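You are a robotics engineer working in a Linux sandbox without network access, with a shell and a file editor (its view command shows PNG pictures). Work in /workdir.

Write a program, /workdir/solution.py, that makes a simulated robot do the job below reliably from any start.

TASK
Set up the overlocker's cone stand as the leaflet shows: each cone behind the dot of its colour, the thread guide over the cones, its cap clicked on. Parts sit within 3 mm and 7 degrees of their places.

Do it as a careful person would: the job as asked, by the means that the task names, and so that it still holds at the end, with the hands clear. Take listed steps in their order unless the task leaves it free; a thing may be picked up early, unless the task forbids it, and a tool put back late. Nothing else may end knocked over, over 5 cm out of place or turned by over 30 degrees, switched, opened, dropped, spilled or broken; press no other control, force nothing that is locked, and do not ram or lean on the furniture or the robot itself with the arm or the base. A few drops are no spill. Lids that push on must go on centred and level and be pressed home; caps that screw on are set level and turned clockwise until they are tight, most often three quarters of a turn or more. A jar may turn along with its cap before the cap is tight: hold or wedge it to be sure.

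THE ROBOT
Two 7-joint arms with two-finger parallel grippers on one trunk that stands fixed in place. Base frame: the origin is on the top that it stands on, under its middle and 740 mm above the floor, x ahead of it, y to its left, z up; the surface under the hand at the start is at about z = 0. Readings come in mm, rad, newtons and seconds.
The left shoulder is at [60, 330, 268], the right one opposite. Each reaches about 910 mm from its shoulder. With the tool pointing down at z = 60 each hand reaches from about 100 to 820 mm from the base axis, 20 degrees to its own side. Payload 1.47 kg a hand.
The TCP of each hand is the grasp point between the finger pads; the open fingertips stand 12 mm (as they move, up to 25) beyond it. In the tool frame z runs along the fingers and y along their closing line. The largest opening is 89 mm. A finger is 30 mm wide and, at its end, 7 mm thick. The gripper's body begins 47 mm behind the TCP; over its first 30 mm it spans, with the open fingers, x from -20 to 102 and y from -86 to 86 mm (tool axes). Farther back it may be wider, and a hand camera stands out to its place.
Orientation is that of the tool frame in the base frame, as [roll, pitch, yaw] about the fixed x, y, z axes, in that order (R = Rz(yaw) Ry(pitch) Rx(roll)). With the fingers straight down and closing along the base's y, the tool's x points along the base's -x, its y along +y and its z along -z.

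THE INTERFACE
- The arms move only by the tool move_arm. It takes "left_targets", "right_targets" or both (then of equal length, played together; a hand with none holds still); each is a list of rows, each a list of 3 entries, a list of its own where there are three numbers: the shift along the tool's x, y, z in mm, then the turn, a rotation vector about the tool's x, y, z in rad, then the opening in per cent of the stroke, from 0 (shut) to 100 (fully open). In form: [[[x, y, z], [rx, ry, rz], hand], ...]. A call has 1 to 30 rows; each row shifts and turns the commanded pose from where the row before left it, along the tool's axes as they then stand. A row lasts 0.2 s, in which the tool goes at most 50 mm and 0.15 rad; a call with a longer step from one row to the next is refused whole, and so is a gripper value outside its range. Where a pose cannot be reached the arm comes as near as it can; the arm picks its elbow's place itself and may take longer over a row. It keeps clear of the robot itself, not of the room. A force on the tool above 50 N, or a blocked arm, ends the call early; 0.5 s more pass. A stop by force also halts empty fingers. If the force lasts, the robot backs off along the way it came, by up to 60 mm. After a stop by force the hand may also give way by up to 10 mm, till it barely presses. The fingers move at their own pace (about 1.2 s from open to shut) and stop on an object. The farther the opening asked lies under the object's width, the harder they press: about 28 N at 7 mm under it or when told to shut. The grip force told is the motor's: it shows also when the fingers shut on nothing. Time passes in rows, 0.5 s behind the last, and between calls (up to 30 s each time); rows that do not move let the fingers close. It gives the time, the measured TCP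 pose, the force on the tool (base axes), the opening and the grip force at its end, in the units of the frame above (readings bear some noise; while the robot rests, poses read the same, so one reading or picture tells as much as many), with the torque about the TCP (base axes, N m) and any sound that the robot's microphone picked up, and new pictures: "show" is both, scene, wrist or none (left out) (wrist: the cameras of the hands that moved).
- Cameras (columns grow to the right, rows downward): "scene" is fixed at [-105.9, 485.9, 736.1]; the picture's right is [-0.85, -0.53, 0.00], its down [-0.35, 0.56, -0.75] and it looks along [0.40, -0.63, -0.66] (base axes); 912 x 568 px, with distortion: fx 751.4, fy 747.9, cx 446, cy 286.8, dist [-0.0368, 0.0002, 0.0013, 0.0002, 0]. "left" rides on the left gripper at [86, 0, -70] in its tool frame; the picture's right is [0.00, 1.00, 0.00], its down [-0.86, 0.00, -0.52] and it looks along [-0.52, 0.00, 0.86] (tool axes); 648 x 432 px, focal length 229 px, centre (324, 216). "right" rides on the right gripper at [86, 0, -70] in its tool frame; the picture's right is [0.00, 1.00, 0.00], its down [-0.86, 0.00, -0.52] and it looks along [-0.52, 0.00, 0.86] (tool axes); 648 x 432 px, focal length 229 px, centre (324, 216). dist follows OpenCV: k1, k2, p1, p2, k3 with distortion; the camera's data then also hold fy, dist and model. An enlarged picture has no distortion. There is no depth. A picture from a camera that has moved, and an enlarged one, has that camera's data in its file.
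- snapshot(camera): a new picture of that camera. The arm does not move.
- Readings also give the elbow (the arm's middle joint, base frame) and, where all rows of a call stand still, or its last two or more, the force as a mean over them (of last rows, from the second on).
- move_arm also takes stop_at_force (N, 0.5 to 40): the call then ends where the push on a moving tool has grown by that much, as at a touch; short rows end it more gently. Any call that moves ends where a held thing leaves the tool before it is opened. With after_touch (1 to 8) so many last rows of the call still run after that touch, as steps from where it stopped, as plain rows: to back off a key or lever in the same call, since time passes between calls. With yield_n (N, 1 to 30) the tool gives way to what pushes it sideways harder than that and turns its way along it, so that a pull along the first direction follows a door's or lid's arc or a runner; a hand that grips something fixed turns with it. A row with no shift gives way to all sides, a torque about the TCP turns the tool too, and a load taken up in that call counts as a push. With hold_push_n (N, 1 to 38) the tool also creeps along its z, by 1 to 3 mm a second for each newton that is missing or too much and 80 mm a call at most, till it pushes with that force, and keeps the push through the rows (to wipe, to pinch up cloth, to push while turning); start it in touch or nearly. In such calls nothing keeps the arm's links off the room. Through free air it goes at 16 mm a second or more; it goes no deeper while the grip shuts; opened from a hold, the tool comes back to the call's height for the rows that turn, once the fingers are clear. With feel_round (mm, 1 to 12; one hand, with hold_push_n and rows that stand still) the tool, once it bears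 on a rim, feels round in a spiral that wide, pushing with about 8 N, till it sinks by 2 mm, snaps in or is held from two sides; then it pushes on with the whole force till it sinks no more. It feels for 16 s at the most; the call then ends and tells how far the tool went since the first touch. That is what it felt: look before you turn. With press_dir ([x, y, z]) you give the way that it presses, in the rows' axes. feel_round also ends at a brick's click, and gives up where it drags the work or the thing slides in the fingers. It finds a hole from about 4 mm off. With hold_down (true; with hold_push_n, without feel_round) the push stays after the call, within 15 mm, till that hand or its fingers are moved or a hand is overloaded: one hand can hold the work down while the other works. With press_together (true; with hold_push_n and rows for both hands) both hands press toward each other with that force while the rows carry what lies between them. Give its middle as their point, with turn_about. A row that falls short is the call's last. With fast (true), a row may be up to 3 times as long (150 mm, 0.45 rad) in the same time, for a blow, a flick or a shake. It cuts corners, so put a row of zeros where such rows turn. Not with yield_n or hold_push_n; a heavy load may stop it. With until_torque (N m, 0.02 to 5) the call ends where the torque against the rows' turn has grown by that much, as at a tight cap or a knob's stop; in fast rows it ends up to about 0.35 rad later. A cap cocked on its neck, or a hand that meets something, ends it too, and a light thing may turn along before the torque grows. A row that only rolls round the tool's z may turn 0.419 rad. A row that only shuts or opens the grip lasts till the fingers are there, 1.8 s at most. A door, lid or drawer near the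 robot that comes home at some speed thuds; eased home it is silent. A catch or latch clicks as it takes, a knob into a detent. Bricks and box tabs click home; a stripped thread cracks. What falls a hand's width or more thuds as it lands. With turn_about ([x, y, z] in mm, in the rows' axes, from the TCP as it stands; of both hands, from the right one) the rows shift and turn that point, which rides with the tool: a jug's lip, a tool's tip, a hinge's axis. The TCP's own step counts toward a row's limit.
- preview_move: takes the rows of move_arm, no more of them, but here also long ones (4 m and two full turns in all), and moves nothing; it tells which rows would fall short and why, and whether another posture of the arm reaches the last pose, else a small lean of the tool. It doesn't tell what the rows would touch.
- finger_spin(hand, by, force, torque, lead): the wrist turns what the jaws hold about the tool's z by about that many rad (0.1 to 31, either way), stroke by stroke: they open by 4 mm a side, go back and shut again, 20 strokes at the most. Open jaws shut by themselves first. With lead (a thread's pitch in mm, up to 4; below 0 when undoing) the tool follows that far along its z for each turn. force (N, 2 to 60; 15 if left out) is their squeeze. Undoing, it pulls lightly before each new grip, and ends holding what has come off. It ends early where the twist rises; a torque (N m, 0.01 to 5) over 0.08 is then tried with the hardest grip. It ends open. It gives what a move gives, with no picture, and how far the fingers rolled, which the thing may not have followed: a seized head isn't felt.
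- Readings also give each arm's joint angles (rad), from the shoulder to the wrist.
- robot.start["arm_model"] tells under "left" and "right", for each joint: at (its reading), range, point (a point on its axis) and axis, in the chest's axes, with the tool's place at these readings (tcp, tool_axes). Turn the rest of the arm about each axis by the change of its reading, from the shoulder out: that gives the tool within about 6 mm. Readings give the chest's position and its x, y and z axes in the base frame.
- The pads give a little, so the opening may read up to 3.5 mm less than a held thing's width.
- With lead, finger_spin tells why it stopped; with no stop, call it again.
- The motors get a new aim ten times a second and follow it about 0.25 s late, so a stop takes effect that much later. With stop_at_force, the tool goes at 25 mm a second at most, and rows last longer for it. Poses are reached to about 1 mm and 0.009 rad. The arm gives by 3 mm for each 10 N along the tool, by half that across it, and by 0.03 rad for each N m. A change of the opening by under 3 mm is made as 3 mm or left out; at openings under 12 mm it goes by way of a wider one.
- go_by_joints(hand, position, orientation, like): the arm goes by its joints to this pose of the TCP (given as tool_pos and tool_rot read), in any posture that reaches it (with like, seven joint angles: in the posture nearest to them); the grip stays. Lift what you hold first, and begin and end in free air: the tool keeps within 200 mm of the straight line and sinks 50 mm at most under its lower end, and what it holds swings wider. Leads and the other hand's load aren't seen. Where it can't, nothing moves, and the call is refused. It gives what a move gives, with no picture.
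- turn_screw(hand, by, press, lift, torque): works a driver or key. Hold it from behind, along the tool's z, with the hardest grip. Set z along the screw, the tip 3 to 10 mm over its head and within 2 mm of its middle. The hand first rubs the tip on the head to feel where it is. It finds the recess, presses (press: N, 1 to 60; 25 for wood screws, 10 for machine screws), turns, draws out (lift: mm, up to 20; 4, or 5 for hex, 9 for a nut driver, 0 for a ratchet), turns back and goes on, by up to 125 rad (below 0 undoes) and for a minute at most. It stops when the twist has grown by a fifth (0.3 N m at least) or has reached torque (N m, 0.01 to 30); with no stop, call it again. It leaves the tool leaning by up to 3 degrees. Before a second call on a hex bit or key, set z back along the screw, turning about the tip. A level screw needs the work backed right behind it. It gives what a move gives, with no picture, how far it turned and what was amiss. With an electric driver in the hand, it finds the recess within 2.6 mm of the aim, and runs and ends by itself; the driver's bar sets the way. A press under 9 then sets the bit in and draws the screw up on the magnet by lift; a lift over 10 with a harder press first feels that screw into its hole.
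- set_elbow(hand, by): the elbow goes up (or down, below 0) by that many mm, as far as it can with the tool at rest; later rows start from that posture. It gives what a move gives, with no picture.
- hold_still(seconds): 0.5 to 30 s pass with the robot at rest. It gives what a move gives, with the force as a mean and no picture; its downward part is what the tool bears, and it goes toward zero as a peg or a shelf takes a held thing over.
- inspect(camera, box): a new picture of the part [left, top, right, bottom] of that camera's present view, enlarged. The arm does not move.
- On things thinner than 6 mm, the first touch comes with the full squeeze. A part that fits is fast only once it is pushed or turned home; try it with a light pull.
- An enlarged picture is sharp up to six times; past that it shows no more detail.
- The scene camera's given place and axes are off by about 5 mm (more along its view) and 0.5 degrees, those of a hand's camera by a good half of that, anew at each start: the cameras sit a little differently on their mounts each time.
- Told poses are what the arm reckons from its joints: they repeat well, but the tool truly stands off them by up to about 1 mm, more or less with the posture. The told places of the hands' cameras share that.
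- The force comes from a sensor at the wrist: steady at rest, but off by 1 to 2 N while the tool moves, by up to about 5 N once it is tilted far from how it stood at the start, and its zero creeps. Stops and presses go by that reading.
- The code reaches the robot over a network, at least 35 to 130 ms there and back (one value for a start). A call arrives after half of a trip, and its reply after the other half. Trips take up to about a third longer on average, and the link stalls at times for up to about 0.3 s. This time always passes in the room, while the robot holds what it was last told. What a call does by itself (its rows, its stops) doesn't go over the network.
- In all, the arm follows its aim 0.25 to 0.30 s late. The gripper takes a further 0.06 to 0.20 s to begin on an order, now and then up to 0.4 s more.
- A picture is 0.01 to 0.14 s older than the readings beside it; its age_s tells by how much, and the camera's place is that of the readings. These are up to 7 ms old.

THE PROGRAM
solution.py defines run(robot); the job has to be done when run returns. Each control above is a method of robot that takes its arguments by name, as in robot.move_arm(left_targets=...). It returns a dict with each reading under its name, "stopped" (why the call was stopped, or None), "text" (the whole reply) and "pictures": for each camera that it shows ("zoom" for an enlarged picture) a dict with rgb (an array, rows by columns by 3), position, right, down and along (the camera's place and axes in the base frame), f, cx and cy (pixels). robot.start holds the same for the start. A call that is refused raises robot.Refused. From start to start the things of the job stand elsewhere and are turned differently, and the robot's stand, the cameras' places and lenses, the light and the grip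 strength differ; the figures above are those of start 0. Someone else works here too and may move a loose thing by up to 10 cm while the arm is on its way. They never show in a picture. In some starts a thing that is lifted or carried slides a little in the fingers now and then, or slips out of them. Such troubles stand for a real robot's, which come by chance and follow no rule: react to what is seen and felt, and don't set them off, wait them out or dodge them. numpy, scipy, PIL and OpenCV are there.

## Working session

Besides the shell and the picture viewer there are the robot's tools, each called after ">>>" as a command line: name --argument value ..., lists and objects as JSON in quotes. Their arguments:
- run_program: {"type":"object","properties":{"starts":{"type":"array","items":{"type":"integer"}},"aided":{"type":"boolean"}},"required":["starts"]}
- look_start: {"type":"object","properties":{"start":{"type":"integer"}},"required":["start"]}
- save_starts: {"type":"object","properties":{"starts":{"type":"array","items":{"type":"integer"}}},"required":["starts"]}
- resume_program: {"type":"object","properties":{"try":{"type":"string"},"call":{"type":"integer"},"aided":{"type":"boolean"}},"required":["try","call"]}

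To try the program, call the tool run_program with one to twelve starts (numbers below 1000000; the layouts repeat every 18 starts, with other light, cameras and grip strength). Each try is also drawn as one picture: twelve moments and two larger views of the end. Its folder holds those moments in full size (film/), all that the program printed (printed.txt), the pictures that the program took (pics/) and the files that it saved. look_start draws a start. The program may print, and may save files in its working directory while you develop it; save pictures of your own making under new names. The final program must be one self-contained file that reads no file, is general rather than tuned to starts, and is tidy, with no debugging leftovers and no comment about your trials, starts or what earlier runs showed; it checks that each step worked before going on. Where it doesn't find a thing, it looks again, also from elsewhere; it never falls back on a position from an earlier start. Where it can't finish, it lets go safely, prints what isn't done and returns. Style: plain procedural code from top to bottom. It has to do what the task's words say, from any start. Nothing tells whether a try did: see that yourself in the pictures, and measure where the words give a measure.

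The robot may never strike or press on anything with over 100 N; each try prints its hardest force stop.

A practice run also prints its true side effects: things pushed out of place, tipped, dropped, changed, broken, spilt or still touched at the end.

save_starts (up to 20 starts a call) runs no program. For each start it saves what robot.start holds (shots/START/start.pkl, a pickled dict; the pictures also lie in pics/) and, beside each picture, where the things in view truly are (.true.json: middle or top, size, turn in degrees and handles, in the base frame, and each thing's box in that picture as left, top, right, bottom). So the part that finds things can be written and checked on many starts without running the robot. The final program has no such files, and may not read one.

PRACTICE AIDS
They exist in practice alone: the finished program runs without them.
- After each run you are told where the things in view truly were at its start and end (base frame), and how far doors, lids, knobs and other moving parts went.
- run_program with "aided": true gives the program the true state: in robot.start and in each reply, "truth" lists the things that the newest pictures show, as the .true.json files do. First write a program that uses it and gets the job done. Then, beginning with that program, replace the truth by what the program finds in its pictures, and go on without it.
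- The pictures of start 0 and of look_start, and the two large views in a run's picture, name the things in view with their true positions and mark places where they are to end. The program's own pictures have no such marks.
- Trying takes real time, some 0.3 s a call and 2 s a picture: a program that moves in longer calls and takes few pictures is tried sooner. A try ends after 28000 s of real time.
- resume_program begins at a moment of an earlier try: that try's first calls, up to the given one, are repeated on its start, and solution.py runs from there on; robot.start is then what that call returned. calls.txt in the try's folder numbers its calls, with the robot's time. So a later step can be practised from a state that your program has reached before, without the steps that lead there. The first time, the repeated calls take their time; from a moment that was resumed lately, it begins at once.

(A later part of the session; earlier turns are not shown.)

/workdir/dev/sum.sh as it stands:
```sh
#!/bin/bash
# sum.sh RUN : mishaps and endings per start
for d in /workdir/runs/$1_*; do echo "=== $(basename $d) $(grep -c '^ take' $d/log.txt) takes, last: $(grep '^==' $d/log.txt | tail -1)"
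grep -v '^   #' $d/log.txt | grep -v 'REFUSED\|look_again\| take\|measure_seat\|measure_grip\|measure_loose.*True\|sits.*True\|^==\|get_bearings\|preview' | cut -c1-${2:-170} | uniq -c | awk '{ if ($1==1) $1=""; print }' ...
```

>>> run_program --starts '[173,178,0,3,6,9,13,14]' --aided true

```text
start 173: the program ran to its end; ended at 2812 s after 2011 calls; force stops 4, the hardest at 77 N; side effects: none; picture: runs/038_start173/film.png
truly, at the start (base frame, mm): spool pin middle [232.0, 473.0, 59.0], turned -90.0 degrees; cone holder middle [307.0, -104.0, 28.0], turned 66.0 degrees; yellow overlock cone middle [433.0, 344.0, 65.0], turned -157.0 degrees; spool pin middle [232.0, 421.0, 59.0], turned -90.0 degrees; cone holder middle [469.0, -288.0, 28.0], turned -136.0 degrees; green overlock cone middle [322.0, 445.0, 65.0], turned -90.0 degrees; spool pin middle [232.0, 369.0, 59.0], turned -90.0 degrees; felt cushion middle [252.0, -304.0, 14.0], turned -87.0 degrees; cone holder middle [420.0, -134.0, 28.0], turned -15.0 degrees; blue overlock cone middle [411.0, 464.0, 65.0], turned -35.0 degrees; spool pin middle [232.0, 317.0, 59.0], turned -90.0 degrees; felt cushion middle [335.0, -182.0, 14.0], turned -154.0 degrees; cone holder middle [393.0, -275.0, 28.0], turned 10.0 degrees; red overlock cone middle [322.0, 345.0, 65.0], turned -90.0 degrees; thick mast middle [407.0, 265.0, 92.0], turned -90.0 degrees; thin mast middle [357.0, -55.0, 66.0], turned -90.0 degrees
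truly, at the end (base frame, mm): spool pin middle [257.0, -14.0, 63.0], turned -180.0 degrees; felt cushion middle [257.0, 62.0, 36.0], turned 33.0 degrees; cone holder middle [307.0, -104.0, 28.0], turned 66.0 degrees; yellow overlock cone middle [357.0, 299.0, 34.0], turned 102.0 degrees; spool pin middle [55.0, 450.0, 4.0], turned 4.0 degrees; felt cushion middle [136.0, -227.0, 5.0], turned 168.0 degrees; cone holder middle [258.0, 62.0, 60.0], turned -67.0 degrees; green overlock cone middle [259.0, 383.0, 52.0], turned 117.0 degrees; spool pin middle [257.0, 62.0, 63.0], turned 170.0 degrees; felt cushion middle [257.0, -13.0, 36.0], turned -92.0 degrees; cone holder middle [257.0, 139.0, 60.0], turned -25.0 degrees; blue overlock cone middle [328.0, 498.0, 34.0], turned 97.0 degrees; spool pin middle [256.0, 139.0, 63.0], turned -119.0 degrees; felt cushion middle [257.0, 138.0, 36.0], turned -124.0 degrees; cone holder middle [257.0, -14.0, 60.0], turned -150.0 degrees; red overlock cone middle [257.0, 325.0, 53.0], turned -98.0 degrees

start 178: the program ran to its end; ended at 1009 s after 757 calls; force stops 0; side effects: none; picture: runs/038_start178/film.png
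truly, at the start (base frame, mm): spool pin middle [232.0, 323.0, 59.0], turned -90.0 degrees; felt cushion middle [266.0, -258.0, 14.0], turned -168.0 degrees; cone holder middle [443.0, -216.0, 28.0], turned 165.0 degrees; yellow overlock cone middle [408.0, 208.0, 65.0], turned -176.0 degrees; spool pin middle [232.0, 271.0, 59.0], turned -90.0 degrees; felt cushion middle [210.0, -349.0, 14.0], turned 140.0 degrees; cone holder middle [324.0, -461.0, 28.0], turned -2.0 degrees; green overlock cone middle [308.0, 308.0, 65.0], turned -2.0 degrees; spool pin middle [232.0, 219.0, 59.0], turned -90.0 degrees; felt cushion middle [215.0, -446.0, 14.0], turned 169.0 degrees; cone holder middle [427.0, -283.0, 28.0], turned 96.0 degrees; blue overlock cone middle [402.0, 301.0, 65.0], turned -84.0 degrees; spool pin middle [232.0, 167.0, 59.0], turned -90.0 degrees; felt cushion middle [332.0, -353.0, 14.0], turned -90.0 degrees; cone holder middle [461.0, -380.0, 28.0], turned 44.0 degrees; red overlock cone middle [322.0, 195.0, 65.0], turned -90.0 degrees
truly, at the end (base frame, mm): felt cushion middle [257.0, -88.0, 36.0], turned 147.0 degrees; yellow overlock cone middle [258.0, 64.0, 97.0], turned 164.0 degrees; felt cushion middle [258.0, -164.0, 36.0], turned 17.0 degrees; green overlock cone middle [256.0, -12.0, 97.0], turned -63.0 degrees; felt cushion middle [256.0, -11.0, 36.0], turned -102.0 degrees; blue overlock cone middle [256.0, -89.0, 97.0], turned -163.0 degrees; felt cushion middle [257.0, 64.0, 36.0], turned -63.0 degrees; red overlock cone middle [259.0, -164.0, 97.0], turned -180.0 degrees; thick mast middle [328.0, -49.0, 55.0], turned 0.0 degrees; thread guide middle [414.0, -50.0, 28.0], turned -90.0 degrees

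start 0: the program ran to its end; ended at 1668 s after 1118 calls; force stops 0; side effects: none; picture: runs/038_start0/film.png
truly, at the start (base frame, mm): spool pin middle [182.0, 173.0, 59.0], turned -90.0 degrees; felt cushion middle [29.0, -429.0, 5.0], turned -20.0 degrees; cone holder middle [282.0, -415.0, 28.0], turned -90.0 degrees; yellow overlock cone middle [372.0, 45.0, 65.0], turned -90.0 degrees; spool pin middle [182.0, 121.0, 59.0], turned -90.0 degrees; felt cushion middle [38.0, -582.0, 5.0], turned 135.0 degrees; cone holder middle [327.0, -611.0, 28.0], turned -95.0 degrees; green overlock cone middle [272.0, 145.0, 65.0], turned -90.0 degrees; spool pin middle [182.0, 69.0, 59.0], turned -90.0 degrees; felt cushion middle [235.0, -604.0, 14.0], turned -71.0 degrees; cone holder middle [353.0, -419.0, 28.0], turned -76.0 degrees; blue overlock cone middle [372.0, 145.0, 65.0], turned -90.0 degrees; spool pin middle [182.0, 17.0, 59.0], turned -90.0 degrees; felt cushion middle [282.0, -503.0, 14.0], turned -90.0 degrees; cone holder middle [350.0, -526.0, 28.0], turned -109.0 degrees; red overlock cone middle [272.0, 45.0, 65.0], turned -90.0 degrees
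truly, at the end (base frame, mm): felt cushion middle [206.0, -314.0, 36.0], turned -80.0 degrees; yellow overlock cone middle [208.0, -86.0, 97.0], turned -80.0 degrees; felt cushion middle [206.0, -162.0, 36.0], turned -12.0 degrees; green overlock cone middle [208.0, -163.0, 97.0], turned -120.0 degrees; felt cushion middle [206.0, -86.0, 36.0], turned -163.0 degrees; blue overlock cone middle [207.0, -238.0, 97.0], turned -130.0 degrees; felt cushion middle [207.0, -237.0, 36.0], turned 29.0 degrees; red overlock cone middle [207.0, -314.0, 97.0], turned -170.0 degrees; thick mast middle [256.0, -200.0, 100.0], turned -180.0 degrees; thin mast middle [252.0, -199.0, 212.0], turned -90.0 degrees; thread guide middle [227.0, -199.0, 250.0], turned -90.0 degrees; mast cap middle [249.0, -199.0, 268.0], turned -21.0 degrees

start 3: the program ran to its end; ended at 1552 s after 1243 calls; force stops 0; side effects: none; picture: runs/038_start3/film.png
truly, at the start (base frame, mm): spool pin middle [232.0, 173.0, 59.0], turned -90.0 degrees; felt cushion middle [253.0, -477.0, 14.0], turned -4.0 degrees; cone holder middle [326.0, -431.0, 28.0], turned -76.0 degrees; yellow overlock cone middle [422.0, 45.0, 65.0], turned -90.0 degrees; spool pin middle [232.0, 121.0, 59.0], turned -90.0 degrees; felt cushion middle [126.0, -497.0, 5.0], turned -77.0 degrees; cone holder middle [332.0, -591.0, 28.0], turned -90.0 degrees; green overlock cone middle [322.0, 145.0, 65.0], turned -90.0 degrees; spool pin middle [232.0, 69.0, 59.0], turned -90.0 degrees; felt cushion middle [109.0, -623.0, 5.0], turned 19.0 degrees; cone holder middle [404.0, -428.0, 28.0], turned 45.0 degrees; blue overlock cone middle [422.0, 145.0, 65.0], turned -90.0 degrees; spool pin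 middle [232.0, 17.0, 59.0], turned -90.0 degrees; felt cushion middle [332.0, -503.0, 14.0], turned -90.0 degrees; cone holder middle [400.0, -528.0, 28.0], turned -68.0 degrees; red overlock cone middle [322.0, 45.0, 65.0], turned -90.0 degrees
truly, at the end (base frame, mm): felt cushion middle [256.0, -314.0, 36.0], turned 65.0 degrees; yellow overlock cone middle [257.0, -86.0, 97.0], turned -80.0 degrees; felt cushion middle [257.0, -238.0, 36.0], turned 122.0 degrees; green overlock cone middle [258.0, -162.0, 97.0], turned -130.0 degrees; felt cushion middle [257.0, -86.0, 36.0], turned -140.0 degrees; blue overlock cone middle [258.0, -238.0, 97.0], turned -130.0 degrees; felt cushion middle [258.0, -162.0, 36.0], turned -78.0 degrees; red overlock cone middle [258.0, -314.0, 97.0], turned 160.0 degrees; thick mast middle [306.0, -200.0, 100.0], turned -180.0 degrees; thin mast middle [302.0, -199.0, 212.0], turned -90.0 degrees; thread guide middle [277.0, -199.0, 249.0], turned -90.0 degrees; mast cap middle [429.0, -693.0, 12.0], turned -6.0 degrees

start 6: the program ran to its end; ended at 993 s after 733 calls; force stops 0; side effects: none; picture: runs/038_start6/film.png
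truly, at the start (base frame, mm): spool pin middle [232.0, 373.0, 59.0], turned -90.0 degrees; felt cushion middle [111.0, -203.0, 5.0], turned -23.0 degrees; cone holder middle [377.0, -218.0, 28.0], turned 78.0 degrees; yellow overlock cone middle [422.0, 245.0, 65.0], turned -90.0 degrees; spool pin middle [232.0, 321.0, 59.0], turned -90.0 degrees; felt cushion middle [240.0, -303.0, 14.0], turned -90.0 degrees; cone holder middle [350.0, -329.0, 28.0], turned -143.0 degrees; green overlock cone middle [322.0, 345.0, 65.0], turned -90.0 degrees; spool pin middle [232.0, 269.0, 59.0], turned -90.0 degrees; felt cushion middle [272.0, -425.0, 14.0], turned -118.0 degrees; cone holder middle [441.0, -209.0, 28.0], turned -94.0 degrees; blue overlock cone middle [436.0, 333.0, 65.0], turned 116.0 degrees; spool pin middle [232.0, 217.0, 59.0], turned -90.0 degrees; felt cushion middle [479.0, -372.0, 12.0], turned 89.0 degrees; cone holder middle [424.0, -303.0, 28.0], turned -90.0 degrees; red overlock cone middle [322.0, 245.0, 65.0], turned -90.0 degrees
truly, at the end (base frame, mm): yellow overlock cone middle [258.0, 115.0, 97.0], turned -90.0 degrees; felt cushion middle [257.0, -38.0, 36.0], turned 171.0 degrees; green overlock cone middle [257.0, 37.0, 97.0], turned -150.0 degrees; felt cushion middle [257.0, 39.0, 36.0], turned -47.0 degrees; blue overlock cone middle [257.0, -39.0, 97.0], turned -15.0 degrees; felt cushion middle [257.0, 114.0, 36.0], turned -153.0 degrees; red overlock cone middle [257.0, -115.0, 97.0], turned -30.0 degrees; thick mast middle [306.0, 0.0, 100.0], turned -180.0 degrees; thin mast middle [302.0, 0.0, 212.0], turned -90.0 degrees; thread guide middle [277.0, 0.0, 250.0], turned -90.0 degrees; mast cap middle [299.0, 0.0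, 268.0], turned -4.0 degrees

start 9: the program ran to its end; ended at 1024 s after 771 calls; force stops 0; side effects: none; picture: runs/038_start9/film.png
truly, at the start (base frame, mm): spool pin middle [232.0, 173.0, 59.0], turned -90.0 degrees; felt cushion middle [196.0, -405.0, 14.0], turned 7.0 degrees; cone holder middle [332.0, -415.0, 28.0], turned -90.0 degrees; yellow overlock cone middle [422.0, 45.0, 65.0], turned -90.0 degrees; spool pin middle [232.0, 121.0, 59.0], turned -90.0 degrees; felt cushion middle [124.0, -505.0, 5.0], turned 25.0 degrees; cone holder middle [406.0, -510.0, 28.0], turned -102.0 degrees; green overlock cone middle [322.0, 145.0, 65.0], turned -90.0 degrees; spool pin middle [232.0, 69.0, 59.0], turned -90.0 degrees; felt cushion middle [86.0, -599.0, 5.0], turned 44.0 degrees; cone holder middle [403.0, -375.0, 28.0], turned -5.0 degrees; blue overlock cone middle [422.0, 145.0, 65.0], turned -90.0 degrees; spool pin middle [232.0, 17.0, 59.0], turned -90.0 degrees; felt cushion middle [319.0, -634.0, 13.0], turned 118.0 degrees; cone holder middle [467.0, -592.0, 28.0], turned 10.0 degrees; red overlock cone middle [322.0, 45.0, 65.0], turned -90.0 degrees
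truly, at the end (base frame, mm): spool pin middle [257.0, -86.0, 63.0], turned -90.0 degrees; felt cushion middle [257.0, -314.0, 36.0], turned 17.0 degrees; cone holder middle [258.0, -238.0, 60.0], turned -90.0 degrees; yellow overlock cone middle [258.0, -87.0, 97.0], turned -80.0 degrees; spool pin middle [257.0, -162.0, 63.0], turned -100.0 degrees; felt cushion middle [258.0, -238.0, 36.0], turned -133.0 degrees; cone holder middle [257.0, -86.0, 60.0], turned -82.0 degrees; green overlock cone middle [258.0, -163.0, 97.0], turned -130.0 degrees; spool pin middle [257.0, -238.0, 63.0], turned 120.0 degrees; felt cushion middle [257.0, -86.0, 36.0], turned -94.0 degrees; cone holder middle [257.0, -314.0, 60.0], turned -70.0 degrees; blue overlock cone middle [258.0, -239.0, 97.0], turned -130.0 degrees; spool pin middle [257.0, -314.0, 63.0], turned -120.0 degrees; felt cushion middle [257.0, -162.0, 36.0], turned -174.0 degrees; red overlock cone middle [258.0, -314.0, 97.0], turned 161.0 degrees; thick mast middle [306.0, -200.0, 100.0], turned -180.0 degrees

start 13: the program ran to its end; ended at 1071 s after 785 calls; force stops 0; side effects: none; picture: runs/038_start13/film.png
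truly, at the start (base frame, mm): spool pin middle [232.0, 173.0, 59.0], turned -90.0 degrees; felt cushion middle [101.0, -436.0, 5.0], turned 73.0 degrees; cone holder middle [419.0, -374.0, 28.0], turned -5.0 degrees; yellow overlock cone middle [406.0, 39.0, 65.0], turned 3.0 degrees; spool pin middle [232.0, 121.0, 59.0], turned -90.0 degrees; felt cushion middle [275.0, -583.0, 14.0], turned 19.0 degrees; cone holder middle [364.0, -598.0, 28.0], turned -86.0 degrees; green overlock cone middle [322.0, 145.0, 65.0], turned -90.0 degrees; spool pin middle [232.0, 69.0, 59.0], turned -90.0 degrees; felt cushion middle [119.0, -594.0, 5.0], turned 48.0 degrees; cone holder middle [414.0, -433.0, 28.0], turned 90.0 degrees; blue overlock cone middle [422.0, 145.0, 65.0], turned -90.0 degrees; spool pin middle [232.0, 17.0, 59.0], turned -90.0 degrees; felt cushion middle [320.0, -479.0, 14.0], turned -157.0 degrees; cone holder middle [410.0, -532.0, 28.0], turned -162.0 degrees; red overlock cone middle [322.0, 45.0, 65.0], turned -90.0 degrees
truly, at the end (base frame, mm): spool pin middle [257.0, -86.0, 63.0], turned -90.0 degrees; felt cushion middle [257.0, -314.0, 36.0], turned -128.0 degrees; cone holder middle [257.0, -314.0, 60.0], turned -55.0 degrees; yellow overlock cone middle [258.0, -86.0, 97.0], turned 7.0 degrees; spool pin middle [257.0, -162.0, 63.0], turned -101.0 degrees; felt cushion middle [257.0, -162.0, 36.0], turned 147.0 degrees; cone holder middle [257.0, -85.0, 60.0], turned -6.0 degrees; green overlock cone middle [258.0, -162.0, 97.0], turned -120.0 degrees; spool pin middle [257.0, -238.0, 63.0], turned 112.0 degrees; felt cushion middle [257.0, -86.0, 36.0], turned -141.0 degrees; cone holder middle [257.0, -238.0, 60.0], turned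 60.0 degrees; blue overlock cone middle [258.0, -238.0, 97.0], turned -40.0 degrees; spool pin middle [257.0, -314.0, 63.0], turned -120.0 degrees; felt cushion middle [256.0, -238.0, 36.0], turned -106.0 degrees; cone holder middle [257.0, -162.0, 60.0], turned -142.0 degrees; red overlock cone middle [257.0, -314.0, 97.0], turned 170.0 degrees

start 14: the program ran to its end; ended at 1182 s after 829 calls; force stops 0; side effects: none; picture: runs/038_start14/film.png
truly, at the start (base frame, mm): spool pin middle [232.0, 273.0, 59.0], turned -90.0 degrees; felt cushion middle [179.0, -328.0, 11.0], turned 115.0 degrees; cone holder middle [363.0, -331.0, 28.0], turned 105.0 degrees; yellow overlock cone middle [410.0, 158.0, 65.0], turned -67.0 degrees; spool pin middle [232.0, 221.0, 59.0], turned -90.0 degrees; cone holder middle [362.0, -519.0, 28.0], turned 127.0 degrees; green overlock cone middle [322.0, 245.0, 65.0], turned -90.0 degrees; spool pin middle [232.0, 169.0, 59.0], turned -90.0 degrees; felt cushion middle [247.0, -450.0, 14.0], turned -18.0 degrees; cone holder middle [424.0, -315.0, 28.0], turned -90.0 degrees; blue overlock cone middle [422.0, 245.0, 65.0], turned -90.0 degrees; spool pin middle [232.0, 117.0, 59.0], turned -90.0 degrees; felt cushion middle [354.0, -407.0, 14.0], turned -111.0 degrees; cone holder middle [437.0, -392.0, 28.0], turned 116.0 degrees; red overlock cone middle [322.0, 145.0, 65.0], turned -90.0 degrees; thick mast middle [407.0, 65.0, 92.0], turned -90.0 degrees
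truly, at the end (base frame, mm): felt cushion middle [258.0, -214.0, 36.0], turned 63.0 degrees; yellow overlock cone middle [259.0, 15.0, 97.0], turned -87.0 degrees; felt cushion middle [258.0, -138.0, 36.0], turned -29.0 degrees; green overlock cone middle [255.0, -60.0, 97.0], turned -143.0 degrees; felt cushion middle [257.0, -61.0, 36.0], turned 101.0 degrees; blue overlock cone middle [258.0, -139.0, 97.0], turned 139.0 degrees; felt cushion middle [257.0, 14.0, 36.0], turned -47.0 degrees; red overlock cone middle [258.0, -213.0, 97.0], turned -130.0 degrees; thick mast middle [314.0, -96.0, 56.0], turned 35.0 degrees; thin mast middle [357.0, -255.0, 66.0], turned -90.0 degrees; thread guide middle [414.0, -100.0, 28.0], turned -90.0 degrees; mast cap middle [424.0, -491.0, 19.0], turned -90.0 degrees
```

```bash
cd /workdir; ls runs | tail -20; dev/sum.sh 038 170 40 2>&1 | head -200
```

```text
036_start177
036_start178
036_start179
036_start181
037_start0
037_start1
037_start2
037_start3
037_start4
037_start5
037_start6
037_start7
038_start0
038_start13
038_start14
038_start173
038_start178
038_start3
038_start6
038_start9
=== 038_start0 36 takes, last: == cap 0 real 2167 cpu 239
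 holder 1: the fingers did not close on it as they should
 v062 look_around [1s] -holder(352,-419,28) s0.72 +holder(370,-344,28) s0.70 TRUE (369, -344, 28)/0
 INJECTED DROP ('guide', 0) way [ 384.2 -195.5 352.5]
 guide 1: it slipped out of the fingers
 v120 look_around [15s] +guide(394,-202,27) s0.66
 INJECTED DROP ('guide', 0) way [ 434.1 -201.5 352.2]
 guide 1: it slipped out of the fingers
 v123 look_around [18s] +guide(407,-193,26) s0.48
 v125 measure_loose [3s] guide(406,-166,24) L3.04 s0.00 d [-1. 28. 4.9] r [306.7 0.5 -9.6] False
 guide 1: it is not where it was seen
 v126 look_around [10s] +guide(408,-197,22) L0.06 s0.37
 v131 measure_loose [1s] guide(382,-425,15) s0.00 d [ 0.5 -1.5 0.2] r [0.4 0.7 0.2] False
 guide 1: it is not where it was seen
 v132 look_around [12s] +guide(382,-425,15) s0.53
 v134 measure_loose [3s] guide(382,-425,14) s0.00 d [ 0. 0.6 -1.4] r [ 1.1 1.1 -0. ] False
 guide 1: it is not where it was seen
 v135 look_around [7s] +guide(382,-425,15) s0.37
 v137 measure_loose [4s] guide(364,-486,35) L0.08 s0.31 d [-81.5 60.7 24.5] r [ -14.1 -0.7 -313.2] False
 guide 1: it is not where it was seen
 v138 look_around [7s]
 v139 survey [7s]
 v140 survey [13s]
 v141 survey [15s] +guide(382,-425,14) s0.60
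 v143 measure_loose [1s] guide(382,-425,15) s0.00 d [0.2 0.5 0.1] r [0.1 0.6 0.1] False
 guide 1: it is not where it was seen
 v144 look_around [9s] +guide(382,-425,15) s0.53
 v149 measure_loose [3s] guide(381,-426,14) s0.17 d [ 1.4 1. -0. ] r [0.2 0.4 0.2] False
 guide 1: it is not where it was seen
 v150 look_around [11s] +guide(382,-425,15) s0.37
 The cone stand is set up.
=== 038_start13 26 takes, last: == cap 0 real 1468 cpu 108
 INJECTED DROP ('guide', 0) way [ 450.6 -212.2 351.3]
 guide 1: it slipped out of the fingers
 v115 look_around [17s] +guide(464,-199,29) L0.40 s0.56
 INJECTED DROP ('guide', 0) way [275.6 57.3 351.7]
 guide 1: it slipped out of the fingers
 v121 look_around [15s] +guide(315,38,14) s0.71
 The cone stand is set up.
=== 038_start14 20 takes, last: == cap 0 real 1762 cpu 141
 felt 2: it slipped out of the fingers
 v036 look_around [4s] +felt(258,-389,14) s0.47 TRUE (179, -328, 11)/14 (257, -390, 14)/0
 thick mast 1: it does not go into its seat
 v116 sits [0s] thick mast(312,-93,84) s0.19 d [ 0.3 2.3 -0. ] r [ 0.2 0.1 -0.1] False
 thick mast 1: it does not sit in its place
 v117 look_around [5s] +thick mast(200,-11,35) L1.76 s0.40
 v118 survey [6s] +thick mast(525,-174,10) L1.59 s0.40
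 v119 survey [6s]
 v120 survey [5s] +thick mast(527,-165,10) L1.58 s0.43 TRUE (314, -96, 56)/90
 v121 survey [6s] +thick mast(526,-173,10) L1.59 s0.31 TRUE (314, -96, 56)/90
 FAILED thick mast 0
 SKIPPED thin mast 0
 SKIPPED guide 0
 SKIPPED cap 0
 The cone stand is set up.
=== 038_start173 30 takes, last: == cap 0 real 3931 cpu 1104
      3 pin 2: it does not go into its seat
 v023 measure_loose [0s] pin(222,422,59) s0.29 d [ 0. -11.4 0.1] r [-0.9 0.5 0. ] False ERR [-10.1 53.3 0.2] tilt 0/0
 pin 2: it is not where it was seen
 v024 look_around [2s] -guide(386,99,26) s0.57 +guide(387,102,26) s0.41 +pin(1,350,10) L1.46 s0.35 TRUE (55, 451, 4)/90 (232, 369, 59)/0 (232, 317, 59)/0
 v038 measure_loose [0s] pin(445,263,59) s0.17 d [ 1.5 15.1 0. ] r [-0.9 -0. 0. ] False ERR [187.7 125.2 -4.2] tilt 0/0
 pin 4: it is not where it was seen
 v039 look_around [2s] +pin(528,2,4) L1.57 s0.36 TRUE (55, 451, 4)/90
 v041 measure_loose [0s] pin(415,233,59) s0.23 d [-12.5 7.3 0. ] r [ 0. -0.1 0. ] False ERR [158.2 94.5 -4.2] tilt 0/0
 pin 4: it is not where it was seen
 v042 look_around [2s] +pin(300,-144,32) L1.15 s0.65 TRUE (55, 451, 4)/90
 v044 measure_loose [0s] pin(280,-197,13) L1.57 s0.07 d [-25.4 1.9 -54.6] r [16.3 41.9 -3.5] False ERR [ 22.5 -182.9 -50.3] tilt 90/0
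 pin 4: it is not where it was seen
 v045 look_around [3s] +pin(18,-293,4) L1.57 s0.35 TRUE (55, 451, 4)/90
 v047 measure_loose [0s] pin(416,271,59) s0.34 d [ 14.2 -10.4 -0. ] r [-1. -1.9 0. ] False ERR [158.6 133.1 -4.2] tilt 1/0
 pin 4: it is not where it was seen
 v048 look_around [2s] +pin(358,-45,89) s0.36 TRUE (55, 451, 4)/90
 v050 measure_loose [0s] pin(350,-41,89) s0.24 d [-7.2 3.8 -0. ] r [-0.4 -0.8 0. ] False ERR [ 93.1 -27.2 25.6] tilt 0/0
 pin 4: it is not where it was seen
 v051 look_around [3s] TRUE (55, 451, 4)/90
 v052 survey [4s] +pin(518,284,4) L1.57 s0.32 TRUE (55, 451, 4)/90
 v053 survey [4s] +pin(528,28,4) L1.57 s0.32 TRUE (55, 451, 4)/90
 v054 survey [4s] +pin(396,312,26) L1.86 s0.42 TRUE (55, 451, 4)/90
 pin 4: the hand met something on its way
 v056 look_around [40s] -cone/r(323,346,60) s0.57 -cone/b(413,464,60) s0.59 -cone/g(323,446,60) s0.56 -cone/y(433,345,60) s0.46 +cone/r(256,324,52) L1.87 s0.36 TRUE (55,
 pin 4: the hand met something on its way
 v058 look_around [1s] -cone/r(256,324,52) L1.87 s0.36 TRUE (55, 451, 4)/90
 pin 4: the hand met something on its way
 v060 look_around [1s] TRUE (55, 451, 4)/90
 pin 4: the hand met something on its way
 v062 look_around [1s] TRUE (55, 451, 4)/90
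 v064 measure_loose [0s] pin(503,478,4) L1.57 s0.00 d [ -5.4 48.2 -58.9] r [45. 10.8 -2.5] False ERR [246.2 340.1 -59. ] tilt 90/0
 pin 4: it is not where it was seen
 v065 look_around [4s] TRUE (55, 451, 4)/90
 v067 measure_loose [0s] pin(379,316,13) L1.57 s0.13 d [-3. -2.5 -7.7] r [26.8 28.8 -3.9] False ERR [121.6 178.5 -50.3] tilt 90/0
 pin 4: it is not where it was seen
 v068 look_around [4s] +pin(358,-45,89) s0.42 TRUE (55, 451, 4)/90
 v070 measure_loose [0s] pin(365,-61,89) s0.36 d [ 7.2 -16.1 -0.1] r [ 0.2 -0.8 0. ] False ERR [107.9 -46.7 25.6] tilt 1/0
 pin 4: it is not where it was seen
 v071 look_around [4s] +pin(404,326,24) L1.80 s0.73 TRUE (55, 451, 4)/90
 v073 measure_loose [1s] pin(401,246,59) s0.36 d [ 32.4 -16.8 123.2] r [ -92.4 -110.4 117.6] False ERR [143.8 107.5 -4.2] tilt 0/0
=== 038_start178 19 takes, last: == cap 0 real 1503 cpu 138
 thick mast 1: it does not go into its seat
 v104 sits [0s] thick mast(312,-47,84) s0.22 d [ 2.6 2.8 -0. ] r [-0.1 0.9 -0.3] False
 thick mast 1: it does not sit in its place
 v105 look_around [6s] +thick mast(289,-85,73) L1.31 s0.38
 v106 survey [7s] -guide(386,-50,27) s0.64 +guide(387,-52,27) s0.38 +thick mast(287,-55,100) L1.51 s0.45
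 v107 survey [6s] +thick mast(525,-193,9) L1.57 s0.35
 v108 survey [6s] +thick mast(321,-51,55) L1.57 s0.66
 v110 measure_loose [2s] thick mast(331,-52,55) L1.57 s0.21 d [ 0. 3.3 -9.8] r [ 3. 0. -0.] False
 thick mast 1: it is not where it was seen
 v111 look_around [6s] +thick mast(295,-13,51) L1.42 s0.42
 v112 survey [1s] +thick mast(408,116,77) s0.46
 v114 measure_loose [0s] thick mast(407,100,77) s0.19 d [ -0.7 -15.9 -0. ] r [ 0.8 0.4 -0.6] False
 thick mast 1: it is not where it was seen
 v115 look_around [4s] +thick mast(268,-51,89) L1.38 s0.51
 DRAG thick mast(268,-51,89) L1.38 s0.51
 v116 measure_loose [1s] thick mast(283,-38,93) L2.52 s0.16 d [-61.7 -9. 62.5] r [-36.1 112.6 -14.2] False
 dragged True
 FAILED thick mast 0
 SKIPPED thin mast 0
 SKIPPED guide 0
 SKIPPED cap 0
 The cone stand is set up.
=== 038_start3 52 takes, last: == cap 0 real 1411 cpu 128
 holder 2: the fingers did not close on it as they should
 v054 look_around [1s] -holder(327,-431,28) s0.75 +holder(324,-491,28) s0.76 TRUE (324, -492, 28)/0 (404, -428, 28)/0
 INJECTED DROP ('guide', 0) way [ 458.7 -208.9 351.8]
 guide 1: it slipped out of the fingers
 v109 look_around [18s]
 v110 survey [23s] +guide(427,-204,30) L0.24 s0.37
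 INJECTED DROP ('guide', 0) way [ 443.3 -441.2 351.4]
 guide 1: it slipped out of the fingers
 v116 look_around [12s] +guide(414,-456,14) s0.70
 cap 1: can't multiply sequence by non-int of type 'numpy.bool'
 BUG Traceback (most recent call last):
 File "solution.py", line 1925, in fit_part
 if not advance(job, slot):
 ~~~~~~~^^^^^^^^^^^
 File "solution.py", line 2090, in advance
 return _adv(job,slot)
 File "solution.py", line 1907, in advance
 ~~~~^^^^^^^^^^^
 return _take(job,plan)
 for height in [standoff + 200] * (item.kind == 'cap' and plan.stops == 0) + [standoff + 50]:
 ~~~~~~~~~~~~~~~~~^~~~~~~~~~~~~~~~~~~~~~~~~~~~~~~~~~~~~~~~~~
 TypeError: can't multiply sequence by non-int of type 'numpy.bool'

 v123 look_around [0s]
 cap 1: can't multiply sequence by non-int of type 'numpy.bool'
 BUG Traceback (most recent call last):
 File "solution.py", line 1925, in fit_part
 if not advance(job, slot):
 ~~~~~~~^^^^^^^^^^^
 File "solution.py", line 2090, in advance
 return _adv(job,slot)
 File "solution.py", line 1907, in advance
 ~~~~^^^^^^^^^^^
 return _take(job,plan)
 for height in [standoff + 200] * (item.kind == 'cap' and plan.stops == 0) + [standoff + 50]:
 ~~~~~~~~~~~~~~~~~^~~~~~~~~~~~~~~~~~~~~~~~~~~~~~~~~~~~~~~~~~
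 TypeError: can't multiply sequence by non-int of type 'numpy.bool'

 v125 look_around [0s]
 cap 1: can't multiply sequence by non-int of type 'numpy.bool'
=== 038_start6 24 takes, last: == cap 0 real 1364 cpu 115
 holder 4: the fingers did not close on it as they should
 v044 look_around [1s] -holder(333,-337,28) s0.72 +holder(265,-366,28) s0.65 TRUE (377, -218, 28)/0 (266, -366, 28)/0 (441, -209, 28)/0 (424, -303, 28)/0
 INJECTED DROP ('guide', 0) way [438.8 -19.8 351.1]
 guide 1: it slipped out of the fingers
 v111 look_around [13s] +guide(471,-14,14) L0.14 s0.63
 INJECTED DROP ('guide', 0) way [434.7 265.9 351. ]
 guide 1: it slipped out of the fingers
 v117 look_around [16s] +guide(389,265,18) s0.63
 The cone stand is set up.
=== 038_start9 26 takes, last: == cap 0 real 1408 cpu 103
 holder 1: it slipped out of the fingers
 v059 look_around [1s] +holder(402,-374,28) s0.75 TRUE (401, -374, 28)/0
 INJECTED DROP ('guide', 0) way [ 476.9 -206.1 350.7]
 guide 1: it slipped out of the fingers
 v114 look_around [13s] +guide(472,-199,14) L0.13 s0.53
 INJECTED DROP ('guide', 0) way [ 468.6 -438.5 351.5]
 guide 1: it slipped out of the fingers
 v120 look_around [6s] +guide(426,-433,15) s0.70
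 The cone stand is set up.
```

```bash
cd /workdir; wc -l src/*.py; cat build.sh; cat dev/sum.sh dev/lg.sh
```

```text
   210 src/a_parts.py
   231 src/b_motion.py
   187 src/c1_fit.py
   391 src/c2_find.py
   326 src/c3_look.py
   284 src/d_plan.py
   352 src/e_job.py
    80 src/z_dev.py
    46 src/z_rec.py
  2107 total
#!/bin/bash
cd /workdir/src
MAIN="a_parts.py b_motion.py c1_fit.py c2_find.py c3_look.py d_plan.py e_job.py"
case $1 in
 dev) cat $MAIN z_rec.py z_dev.py > ../solution.py; [ -n "$2" ] && echo "$2" >> ../solution.py;;
 final) cat $MAIN > ../solution.py;;
esac
python3 -m py_compile ../solution.py && wc -l ../solution.py
#!/bin/bash
# sum.sh RUN : mishaps and endings per start
for d in /workdir/runs/$1_*; do echo "=== $(basename $d) $(grep -c '^ take' $d/log.txt) takes, last: $(grep '^==' $d/log.txt | tail -1)"
grep -v '^   #' $d/log.txt | grep -v 'REFUSED\|look_again\| take\|measure_seat\|measure_grip\|measure_loose.*True\|sits.*True\|^==\|get_bearings\|preview' | cut -c1-${2:-170} | uniq -c | awk '{ if ($1==1) $1=""; print }' | head -${3:-14}; done
#!/bin/bash
# lg.sh DIR FROM-PATTERN [lines] [width]
grep -v '^   #' /workdir/runs/$1/log.txt | sed -n "/$2/,\$p" | grep -v 'measure_seat\|measure_grip\|look_again \[[0-9]*s\] $\|REFUSED' | sed 's/ d \[[^]]*\] r \[[^]]*\]//; s/toollean/tl/; s/flip False //; s/flip True/FL/; s/  */ /g; s/measure_//' | cut -c1-${4:-190} | head -${3:-40}
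```

```bash
cd /workdir; cat src/e_job.py
```

```text
# ---------------------------------------------------------------- taking and placing a part

def is_holding(job, hand, kind):
    narrowest = max(2.5, HANDLING[kind].width - 9)
    return job.now[hand + '_gripper_force'] > 1.5 and narrowest < job.now[hand + '_grip_width'] < HANDLING[kind].widest


def let_go(job, hand, opening):
    job.held, job.tries = None, 0
    set_fingers(job, hand, opening)


def take(job, plan):
    """Looks at the part again and again on the way to it, and lifts it, unless the looks call for another plan."""
    hand, handling = plan.hand, HANDLING[plan.item.kind]
    job.trying, plan.item.pose = ((hand, plan.take.flipped), plan.take.tool), plan.pose
    travel(job, hand, raised(job, plan.take.tool), plan.take.flipped)
    job.opening[hand] = handling.wide
    if not look_again(job, plan):
        return
    item = plan.item
    if not in_reach(job, hand, plan.take.tool):
        job.barred.append(job.trying)
        return
    standoff = fingertips(handling.width) - moved(inverse(plan.grip), CORNERS[item.kind])[:, 2].min()
    # From close by, a cap that lies can look like one that stands; from high above it does not.
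    for height in [standoff + 200] * (item.kind == 'cap' and plan.stops == 0) + [standoff + 50]:
        line(job, hand, shift(z=height) @ plan.take.tool)
        if not measure_loose(job, hand, item):
            raise Mishap('it is not where it was seen')
        fresh = stances(job, hand, item.kind, item.pose, plan.grip, item, plan.take.tool).get(plan.take.flipped)
        if not fresh or fresh.cost > plan.take.cost + 15:
            job.barred.append(job.trying)
            rise(job, hand)
            return
    plan.take, tool = fresh, fresh.tool
    line(job, hand, tool @ shift(z=-standoff - 12))
    if fresh.opening != handling.wide:
        set_fingers(job, hand, fresh.opening)
    # The fingers feel for the ground beside a thing that lies on it.
    lying = 0.9 < lean(item.pose) < 2.3
    line(job, hand, shift(z=-2 * lying) @ tool, step=3 if lying else 5, touch=4 if lying else 6)
    if tool_pose(job, hand)[2, 3] > tool[2, 3] + 3:
        raise Mishap('the fingers met something on the way down')
    set_fingers(job, hand, handling.squeeze if plan.put else max(0, handling.squeeze - 3))
    job.now = job.robot.hold_still(seconds=1.2)
    if not is_holding(job, hand, item.kind):
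        raise Mishap('the fingers did not close on it as they should')
    forget(job, item)
    if is_at_home(job, item):
        job.refuted.append(item)
    job.held = plan
    if line(job, hand, shift(z=28) @ job.aim[hand], step=5, touch=12):
        job.held = None
        raise Mishap('it does not come free')
    rise(job, hand, hang_of(plan.grip))


def drag_out(job, item):
    """Draws or pushes a part that leaves the fingers no room into the open. Returns False if there is no way to."""
    forget(job, item)
    take_stock(job)
    plan = plan_drag(job, item) if item.kind == 'felt' and lean(item.pose) < 1.2 else plan_shove(job, item)
    job.things.append(item)
    if plan is None:
        return False
    hand, tool = plan.hand, plan.take.tool
    job.trying, job.opening[hand] = ((hand, plan.take.flipped), tool), 40
    travel(job, hand, raised(job, tool), plan.take.flipped)
    line(job, hand, shift(z=100) @ tool)
    seen = middle(item)
    if measure_loose(job, hand, item) and np.linalg.norm(middle(item) - seen) < 16:
        tool = shift(*middle(item) - seen) @ tool
        set_fingers(job, hand, 0)
        line(job, hand, shift(z=15) @ tool)
        line(job, hand, shift(z=-10) @ tool, step=2, touch=3)
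        line(job, hand, shift(*plan.way) @ job.aim[hand], step=3, touch=12)
        item.pose = shift(*plan.way) @ item.pose
        line(job, hand, shift(z=90) @ job.aim[hand])
        set_fingers(job, hand, 40)
        measure_loose(job, hand, item)
    rise(job, hand)
    return True


def carry(job, plan, pose):
    """Brings the held part over a pose. Returns the stance there."""
    take_stock(job)
    put = stances(job, plan.hand, plan.item.kind, pose, plan.grip).get(plan.take.flipped)
    if put is None:
        raise Mishap('the hand has no room there')
    job.trying = (plan.hand, put.flipped), put.tool
    travel(job, plan.hand, raised(job, put.tool, hang_of(plan.grip)), put.flipped)
    return put


def set_down(job, plan, pose):
    """Lowers the held part till it rests at this pose, and lets it go."""
    hand, kind = plan.hand, plan.item.kind
    put = carry(job, plan, pose)
    pose = pose @ turn(z=put.spin)
    line(job, hand, shift(z=50) @ pose @ plan.grip)
    measure_grip(job, plan)
    if is_at_home(job, thing(kind, pose)) and kind != 'guide':
        if not ease_in(job, hand, kind, pose, plan.grip):
            raise Mishap('it does not go into its stand')
    else:
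        line(job, hand, shift(z=35) @ pose @ plan.grip)
        line(job, hand, shift(z=-3) @ pose @ plan.grip, step=3, touch=3)
    let_go(job, hand, put.opening)
    job.things.append(thing(kind, fallen(kind, pose), plan.item.colour, DOUBTFUL))
    take_stock(job)
    rise(job, hand)


def put_back(job, plan):
    """Sets the held part down where it came from, or else on a clear piece of the mat."""
    kind, pose = plan.item.kind, plan.item.pose
    rise(job, plan.hand, hang_of(plan.grip))
    take_stock(job)
    if job.tries > 3 or plan.take.flipped not in stances(job, plan.hand, kind, pose, plan.grip):
        rests = rests_in(kind, plan.grip) + [np.eye(4)]
        pose = next(clear_places(job, plan, rests, job.aim[plan.hand]), [pose])[0]
    set_down(job, plan, pose)


def ease_in(job, hand, kind, seat, grip):
    """Lowers the held part into its seat by feel. Returns whether it went all the way."""
    handling = HANDLING[kind]
    mouth, bottom = handling.depth, handling.short

    def height():
        return (inverse(seat) @ tool_pose(job, hand) @ inverse(grip))[2, 3]

    def lower(to, step):
        way = seat[:3, 2] * (to - (inverse(seat) @ job.aim[hand] @ inverse(grip))[2, 3])
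        return line(job, hand, shift(*way) @ job.aim[hand], step, touch=5)

    # The masts give way to a sliding search, so the mouth is felt for in separate touches.
    for aside in [(0, 0, 0), *disc(2.2, 0)[[20, 0, 13, 33, 27, 7]]]:
        line(job, hand, shift(*aside) @ seat @ shift(z=mouth + 7) @ grip)
        if lower(mouth - 12, 1.5) and height() > mouth - 6:
            press(job, hand, seat, 9, seconds=1, yield_n=2)
        if height() < mouth - 4 or 'snap' in job.heard:
            break
        line(job, hand, shift(z=14) @ job.aim[hand])
    else:
        return False
    for _ in range(4):
        if height() < bottom + 10 or not lower(bottom + 6, 5):
            if not lower(bottom if bottom else -6, 2):
                return True
        if height() < bottom + 3:
            return True
        press(job, hand, seat, 10, seconds=0.8, yield_n=2)
    return height() < bottom + 3


def click_on(job, hand, seat):
    """Presses the held cap till it snaps. Returns whether it did."""
    for force in (16, 26):
        if 'snap' not in job.heard:
            press(job, hand, seat, force, seconds=1.6)
    return 'snap' in job.heard


def true_up(job, plan, slot, spin):
    """Centres a held cone, which has play on its holder, now that it shows right beside the plate."""
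    for _ in range(2):
        measure_grip(job, plan)
        measure_seat(job, plan, slot)
        goal = job.seat @ spin @ plan.grip
        if apart(goal, tool_pose(job, plan.hand)) < 0.9:
            return
        line(job, plan.hand, shift(z=5) @ goal, step=3, touch=6)
        line(job, plan.hand, shift(z=-4) @ goal, step=1.5, touch=4)


def count_in(job, placed, slot):
    forget(job, placed)
    job.built.append(placed)
    job.fitted[placed.kind, slot] = placed
    if placed.kind == 'cone' or all((placed.kind, other) in job.fitted for other in range(len(SLOTS))):
        for item in like_things(job):
            forget(job, item)
    take_stock(job)


def put_in(job, plan, slot):
    """Carries the held part to its seat, fits it, lets go, and looks whether it sits there."""
    hand, kind = plan.hand, plan.item.kind
    handling = HANDLING[kind]
    put = carry(job, plan, job.seat @ shift(z=handling.short))
    spin = turn(z=put.spin)
    # The guide's arm would hide the mast from the camera, so that look is from one side.
    aside = 35 if kind == 'guide' else 0
    job.heard = ''
    for attempt in range(2):
        for gap in handling.gaps:
            line(job, hand, job.seat @ spin @ shift(0, aside, handling.depth + gap) @ plan.grip)
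            measure_grip(job, plan, attempt + job.tries > 0)
            measure_seat(job, plan, slot)
        if aside or plan.grip[2, 2] > -0.98:
            line(job, hand, job.seat @ spin @ shift(z=handling.depth + 25) @ plan.grip)
        is_in = ease_in(job, hand, kind, job.seat @ spin, plan.grip)
        if kind == 'cap':
            is_in = 'snap' in job.heard or is_in and click_on(job, hand, job.seat)
        if is_in:
            break
        line(job, hand, shift(z=handling.depth + 15) @ job.aim[hand])
    else:
        raise Mishap('it does not go into its seat')
    if kind == 'cone':
        true_up(job, plan, slot, spin)
    let_go(job, hand, put.opening)
    placed = thing(kind, job.seat, plan.item.colour)
    top = job.seat[2, 3] + max(handling.height, handling.depth)
    line(job, hand, shift(z=top + 65 - job.aim[hand][2, 3]) @ job.aim[hand])
    if not sits(job, hand, placed, slot) and kind != 'cap':
        raise Mishap('it does not sit in its place')
    count_in(job, placed, slot)
    rise(job, hand)


def recover(job):
    """Gets the hands clear after a mishap.

    A part that is still held is kept for another try or two and then put back; one that got away
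    is looked for.
    """
    plan = job.held
    kind = plan.item.kind if plan else job.wanted[0]
    job.aim = {hand: tool_pose(job, hand) for hand in SHOULDERS}
    if plan and not is_holding(job, plan.hand, kind):
        job.held = job.trying = None
    if job.trying:
        job.barred.append(job.trying)
        job.trying = None
    if job.held:
        job.tries += 1
        rise(job, plan.hand, hang_of(plan.grip))
        if job.tries >= 3:
            put_back(job, plan)
        return
    for hand in job.at_work:
        let_go(job, hand, max(job.opening[hand], HANDLING[kind].narrow))
        rise(job, hand)
    look_around(job, min(job.at_work))


def is_threaded(job, item):
    """Whether a felt has fallen onto a pin; the pin would come up with it."""
    return item.kind == 'felt' and any(apart(pin.pose, item.pose) < 8 for pin in job.built if pin.kind == 'pin')


def advance(job, slot):
    """Takes the wanted part one stage nearer to its seat. Returns False if there is no way to."""
    items = like_things(job)
    for item in items:
        is_there = np.linalg.norm(item.pose[:3, 3] - job.seat[:3, 3]) < (12 if item.kind == 'guide' else 4)
        if is_there and lean(item.pose) < 0.15 and item.score > 0.48 and item.kind != 'cap':
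            count_in(job, item, slot)
            return True
    if not job.held:
        take_stock(job)
        items = [item for item in items if not is_threaded(job, item)]
        in_the_way = [item for item in items if apart(shift(*middle(item)), job.seat) < 60]
        urgent = [item for item in items if (lean(item.pose) > 0.9 or item.pose[2, 3] > 25) and not is_doubtful(job, item)]
        plan = plan_part(job, in_the_way or urgent, job.seat) or plan_part(job, in_the_way or items, job.seat)
        if plan is None and any(drag_out(job, item) for item in in_the_way or items if item.kind == 'felt'):
            return True
        stuck = [item for item in in_the_way or items if not is_doubtful(job, item)]
        plan = plan or plan_clearing(job, stuck)
        if plan is None:
            return any(drag_out(job, item) for item in stuck if lean(item.pose) > 0.9)
        take(job, plan)
    if job.held and job.held.put:
        put_in(job, job.held, slot)
    elif job.held:
        set_down(job, job.held, job.held.stop)
    return True


def fit_part(job, kind, slot):
    """Gets one part into its place, trying afresh after each mishap. Returns whether it is there."""
    job.wanted = kind, job.dots[slot] if kind == 'cone' else None
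    job.seat, job.barred, job.trying = seat_of(job, kind, slot), [], None
    surveys, troubled = 0, False
    for _ in range(30):
        try:
            if troubled:
                recover(job)
            troubled = False
            if not advance(job, slot):
                surveys += 1
                if surveys > 4:
                    break
                for item in like_things(job):
                    forget(job, item)
                    job.refuted.append(item)
                job.refuted = job.refuted * (surveys != 3)
                survey(job, surveys)
        except Exception as mishap:
            print(f'{kind} {slot + 1}: {mishap}')
            troubled = True
        if (kind, slot) in job.fitted:
            return True
    return False


def stand_clear(job):
    """Puts back what is still held and takes the hands out of the way."""
    for _ in range(3):
        try:
            job.aim = {hand: tool_pose(job, hand) for hand in SHOULDERS}
            if job.held:
                job.tries += 2
                put_back(job, job.held)
            for hand in job.at_work:
                set_fingers(job, hand, max(job.opening[hand], 30))
                rise(job, hand)
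                park(job, hand)
            return
        except Exception as mishap:
            print(f'standing clear: {mishap}')


# Each row is filled from the end that is farther from where its parts lie, so that nothing is carried over it.
STEPS = ([(kind, slot) for kind, order in (('pin', 1), ('felt', -1), ('holder', -1), ('cone', 1)) for slot in range(4)[::order]]
         + [(kind, 0) for kind in ('thick mast', 'thin mast', 'guide', 'cap')])


def run(robot):
    job = SimpleNamespace(robot=robot, now=robot.start, heard='', at_work=set(SHOULDERS), held=None, tries=0,
                          things=[], built=[], fitted={}, refuted=[], clutter=np.zeros((0, 3)), tallest=180.0,
                          wanted=None, seat=None, wall=np.inf, lenses={}, whites={}, opening={hand: STROKE for hand in SHOULDERS},
                          mounts={hand: np.eye(4) for hand in SHOULDERS})
    job.aim = {hand: tool_pose(job, hand) for hand in SHOULDERS}
    to_do = list(STEPS)
    try:
        get_bearings(job)
        while to_do and fit_part(job, *to_do[0]):
            to_do.pop(0)
    except Exception as mishap:
        print(mishap)
    stand_clear(job)
    if to_do:
        print('Not done:', ', '.join(f'{kind} {slot + 1}' for kind, slot in to_do))
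    else:
        print('The cone stand is set up.')
```

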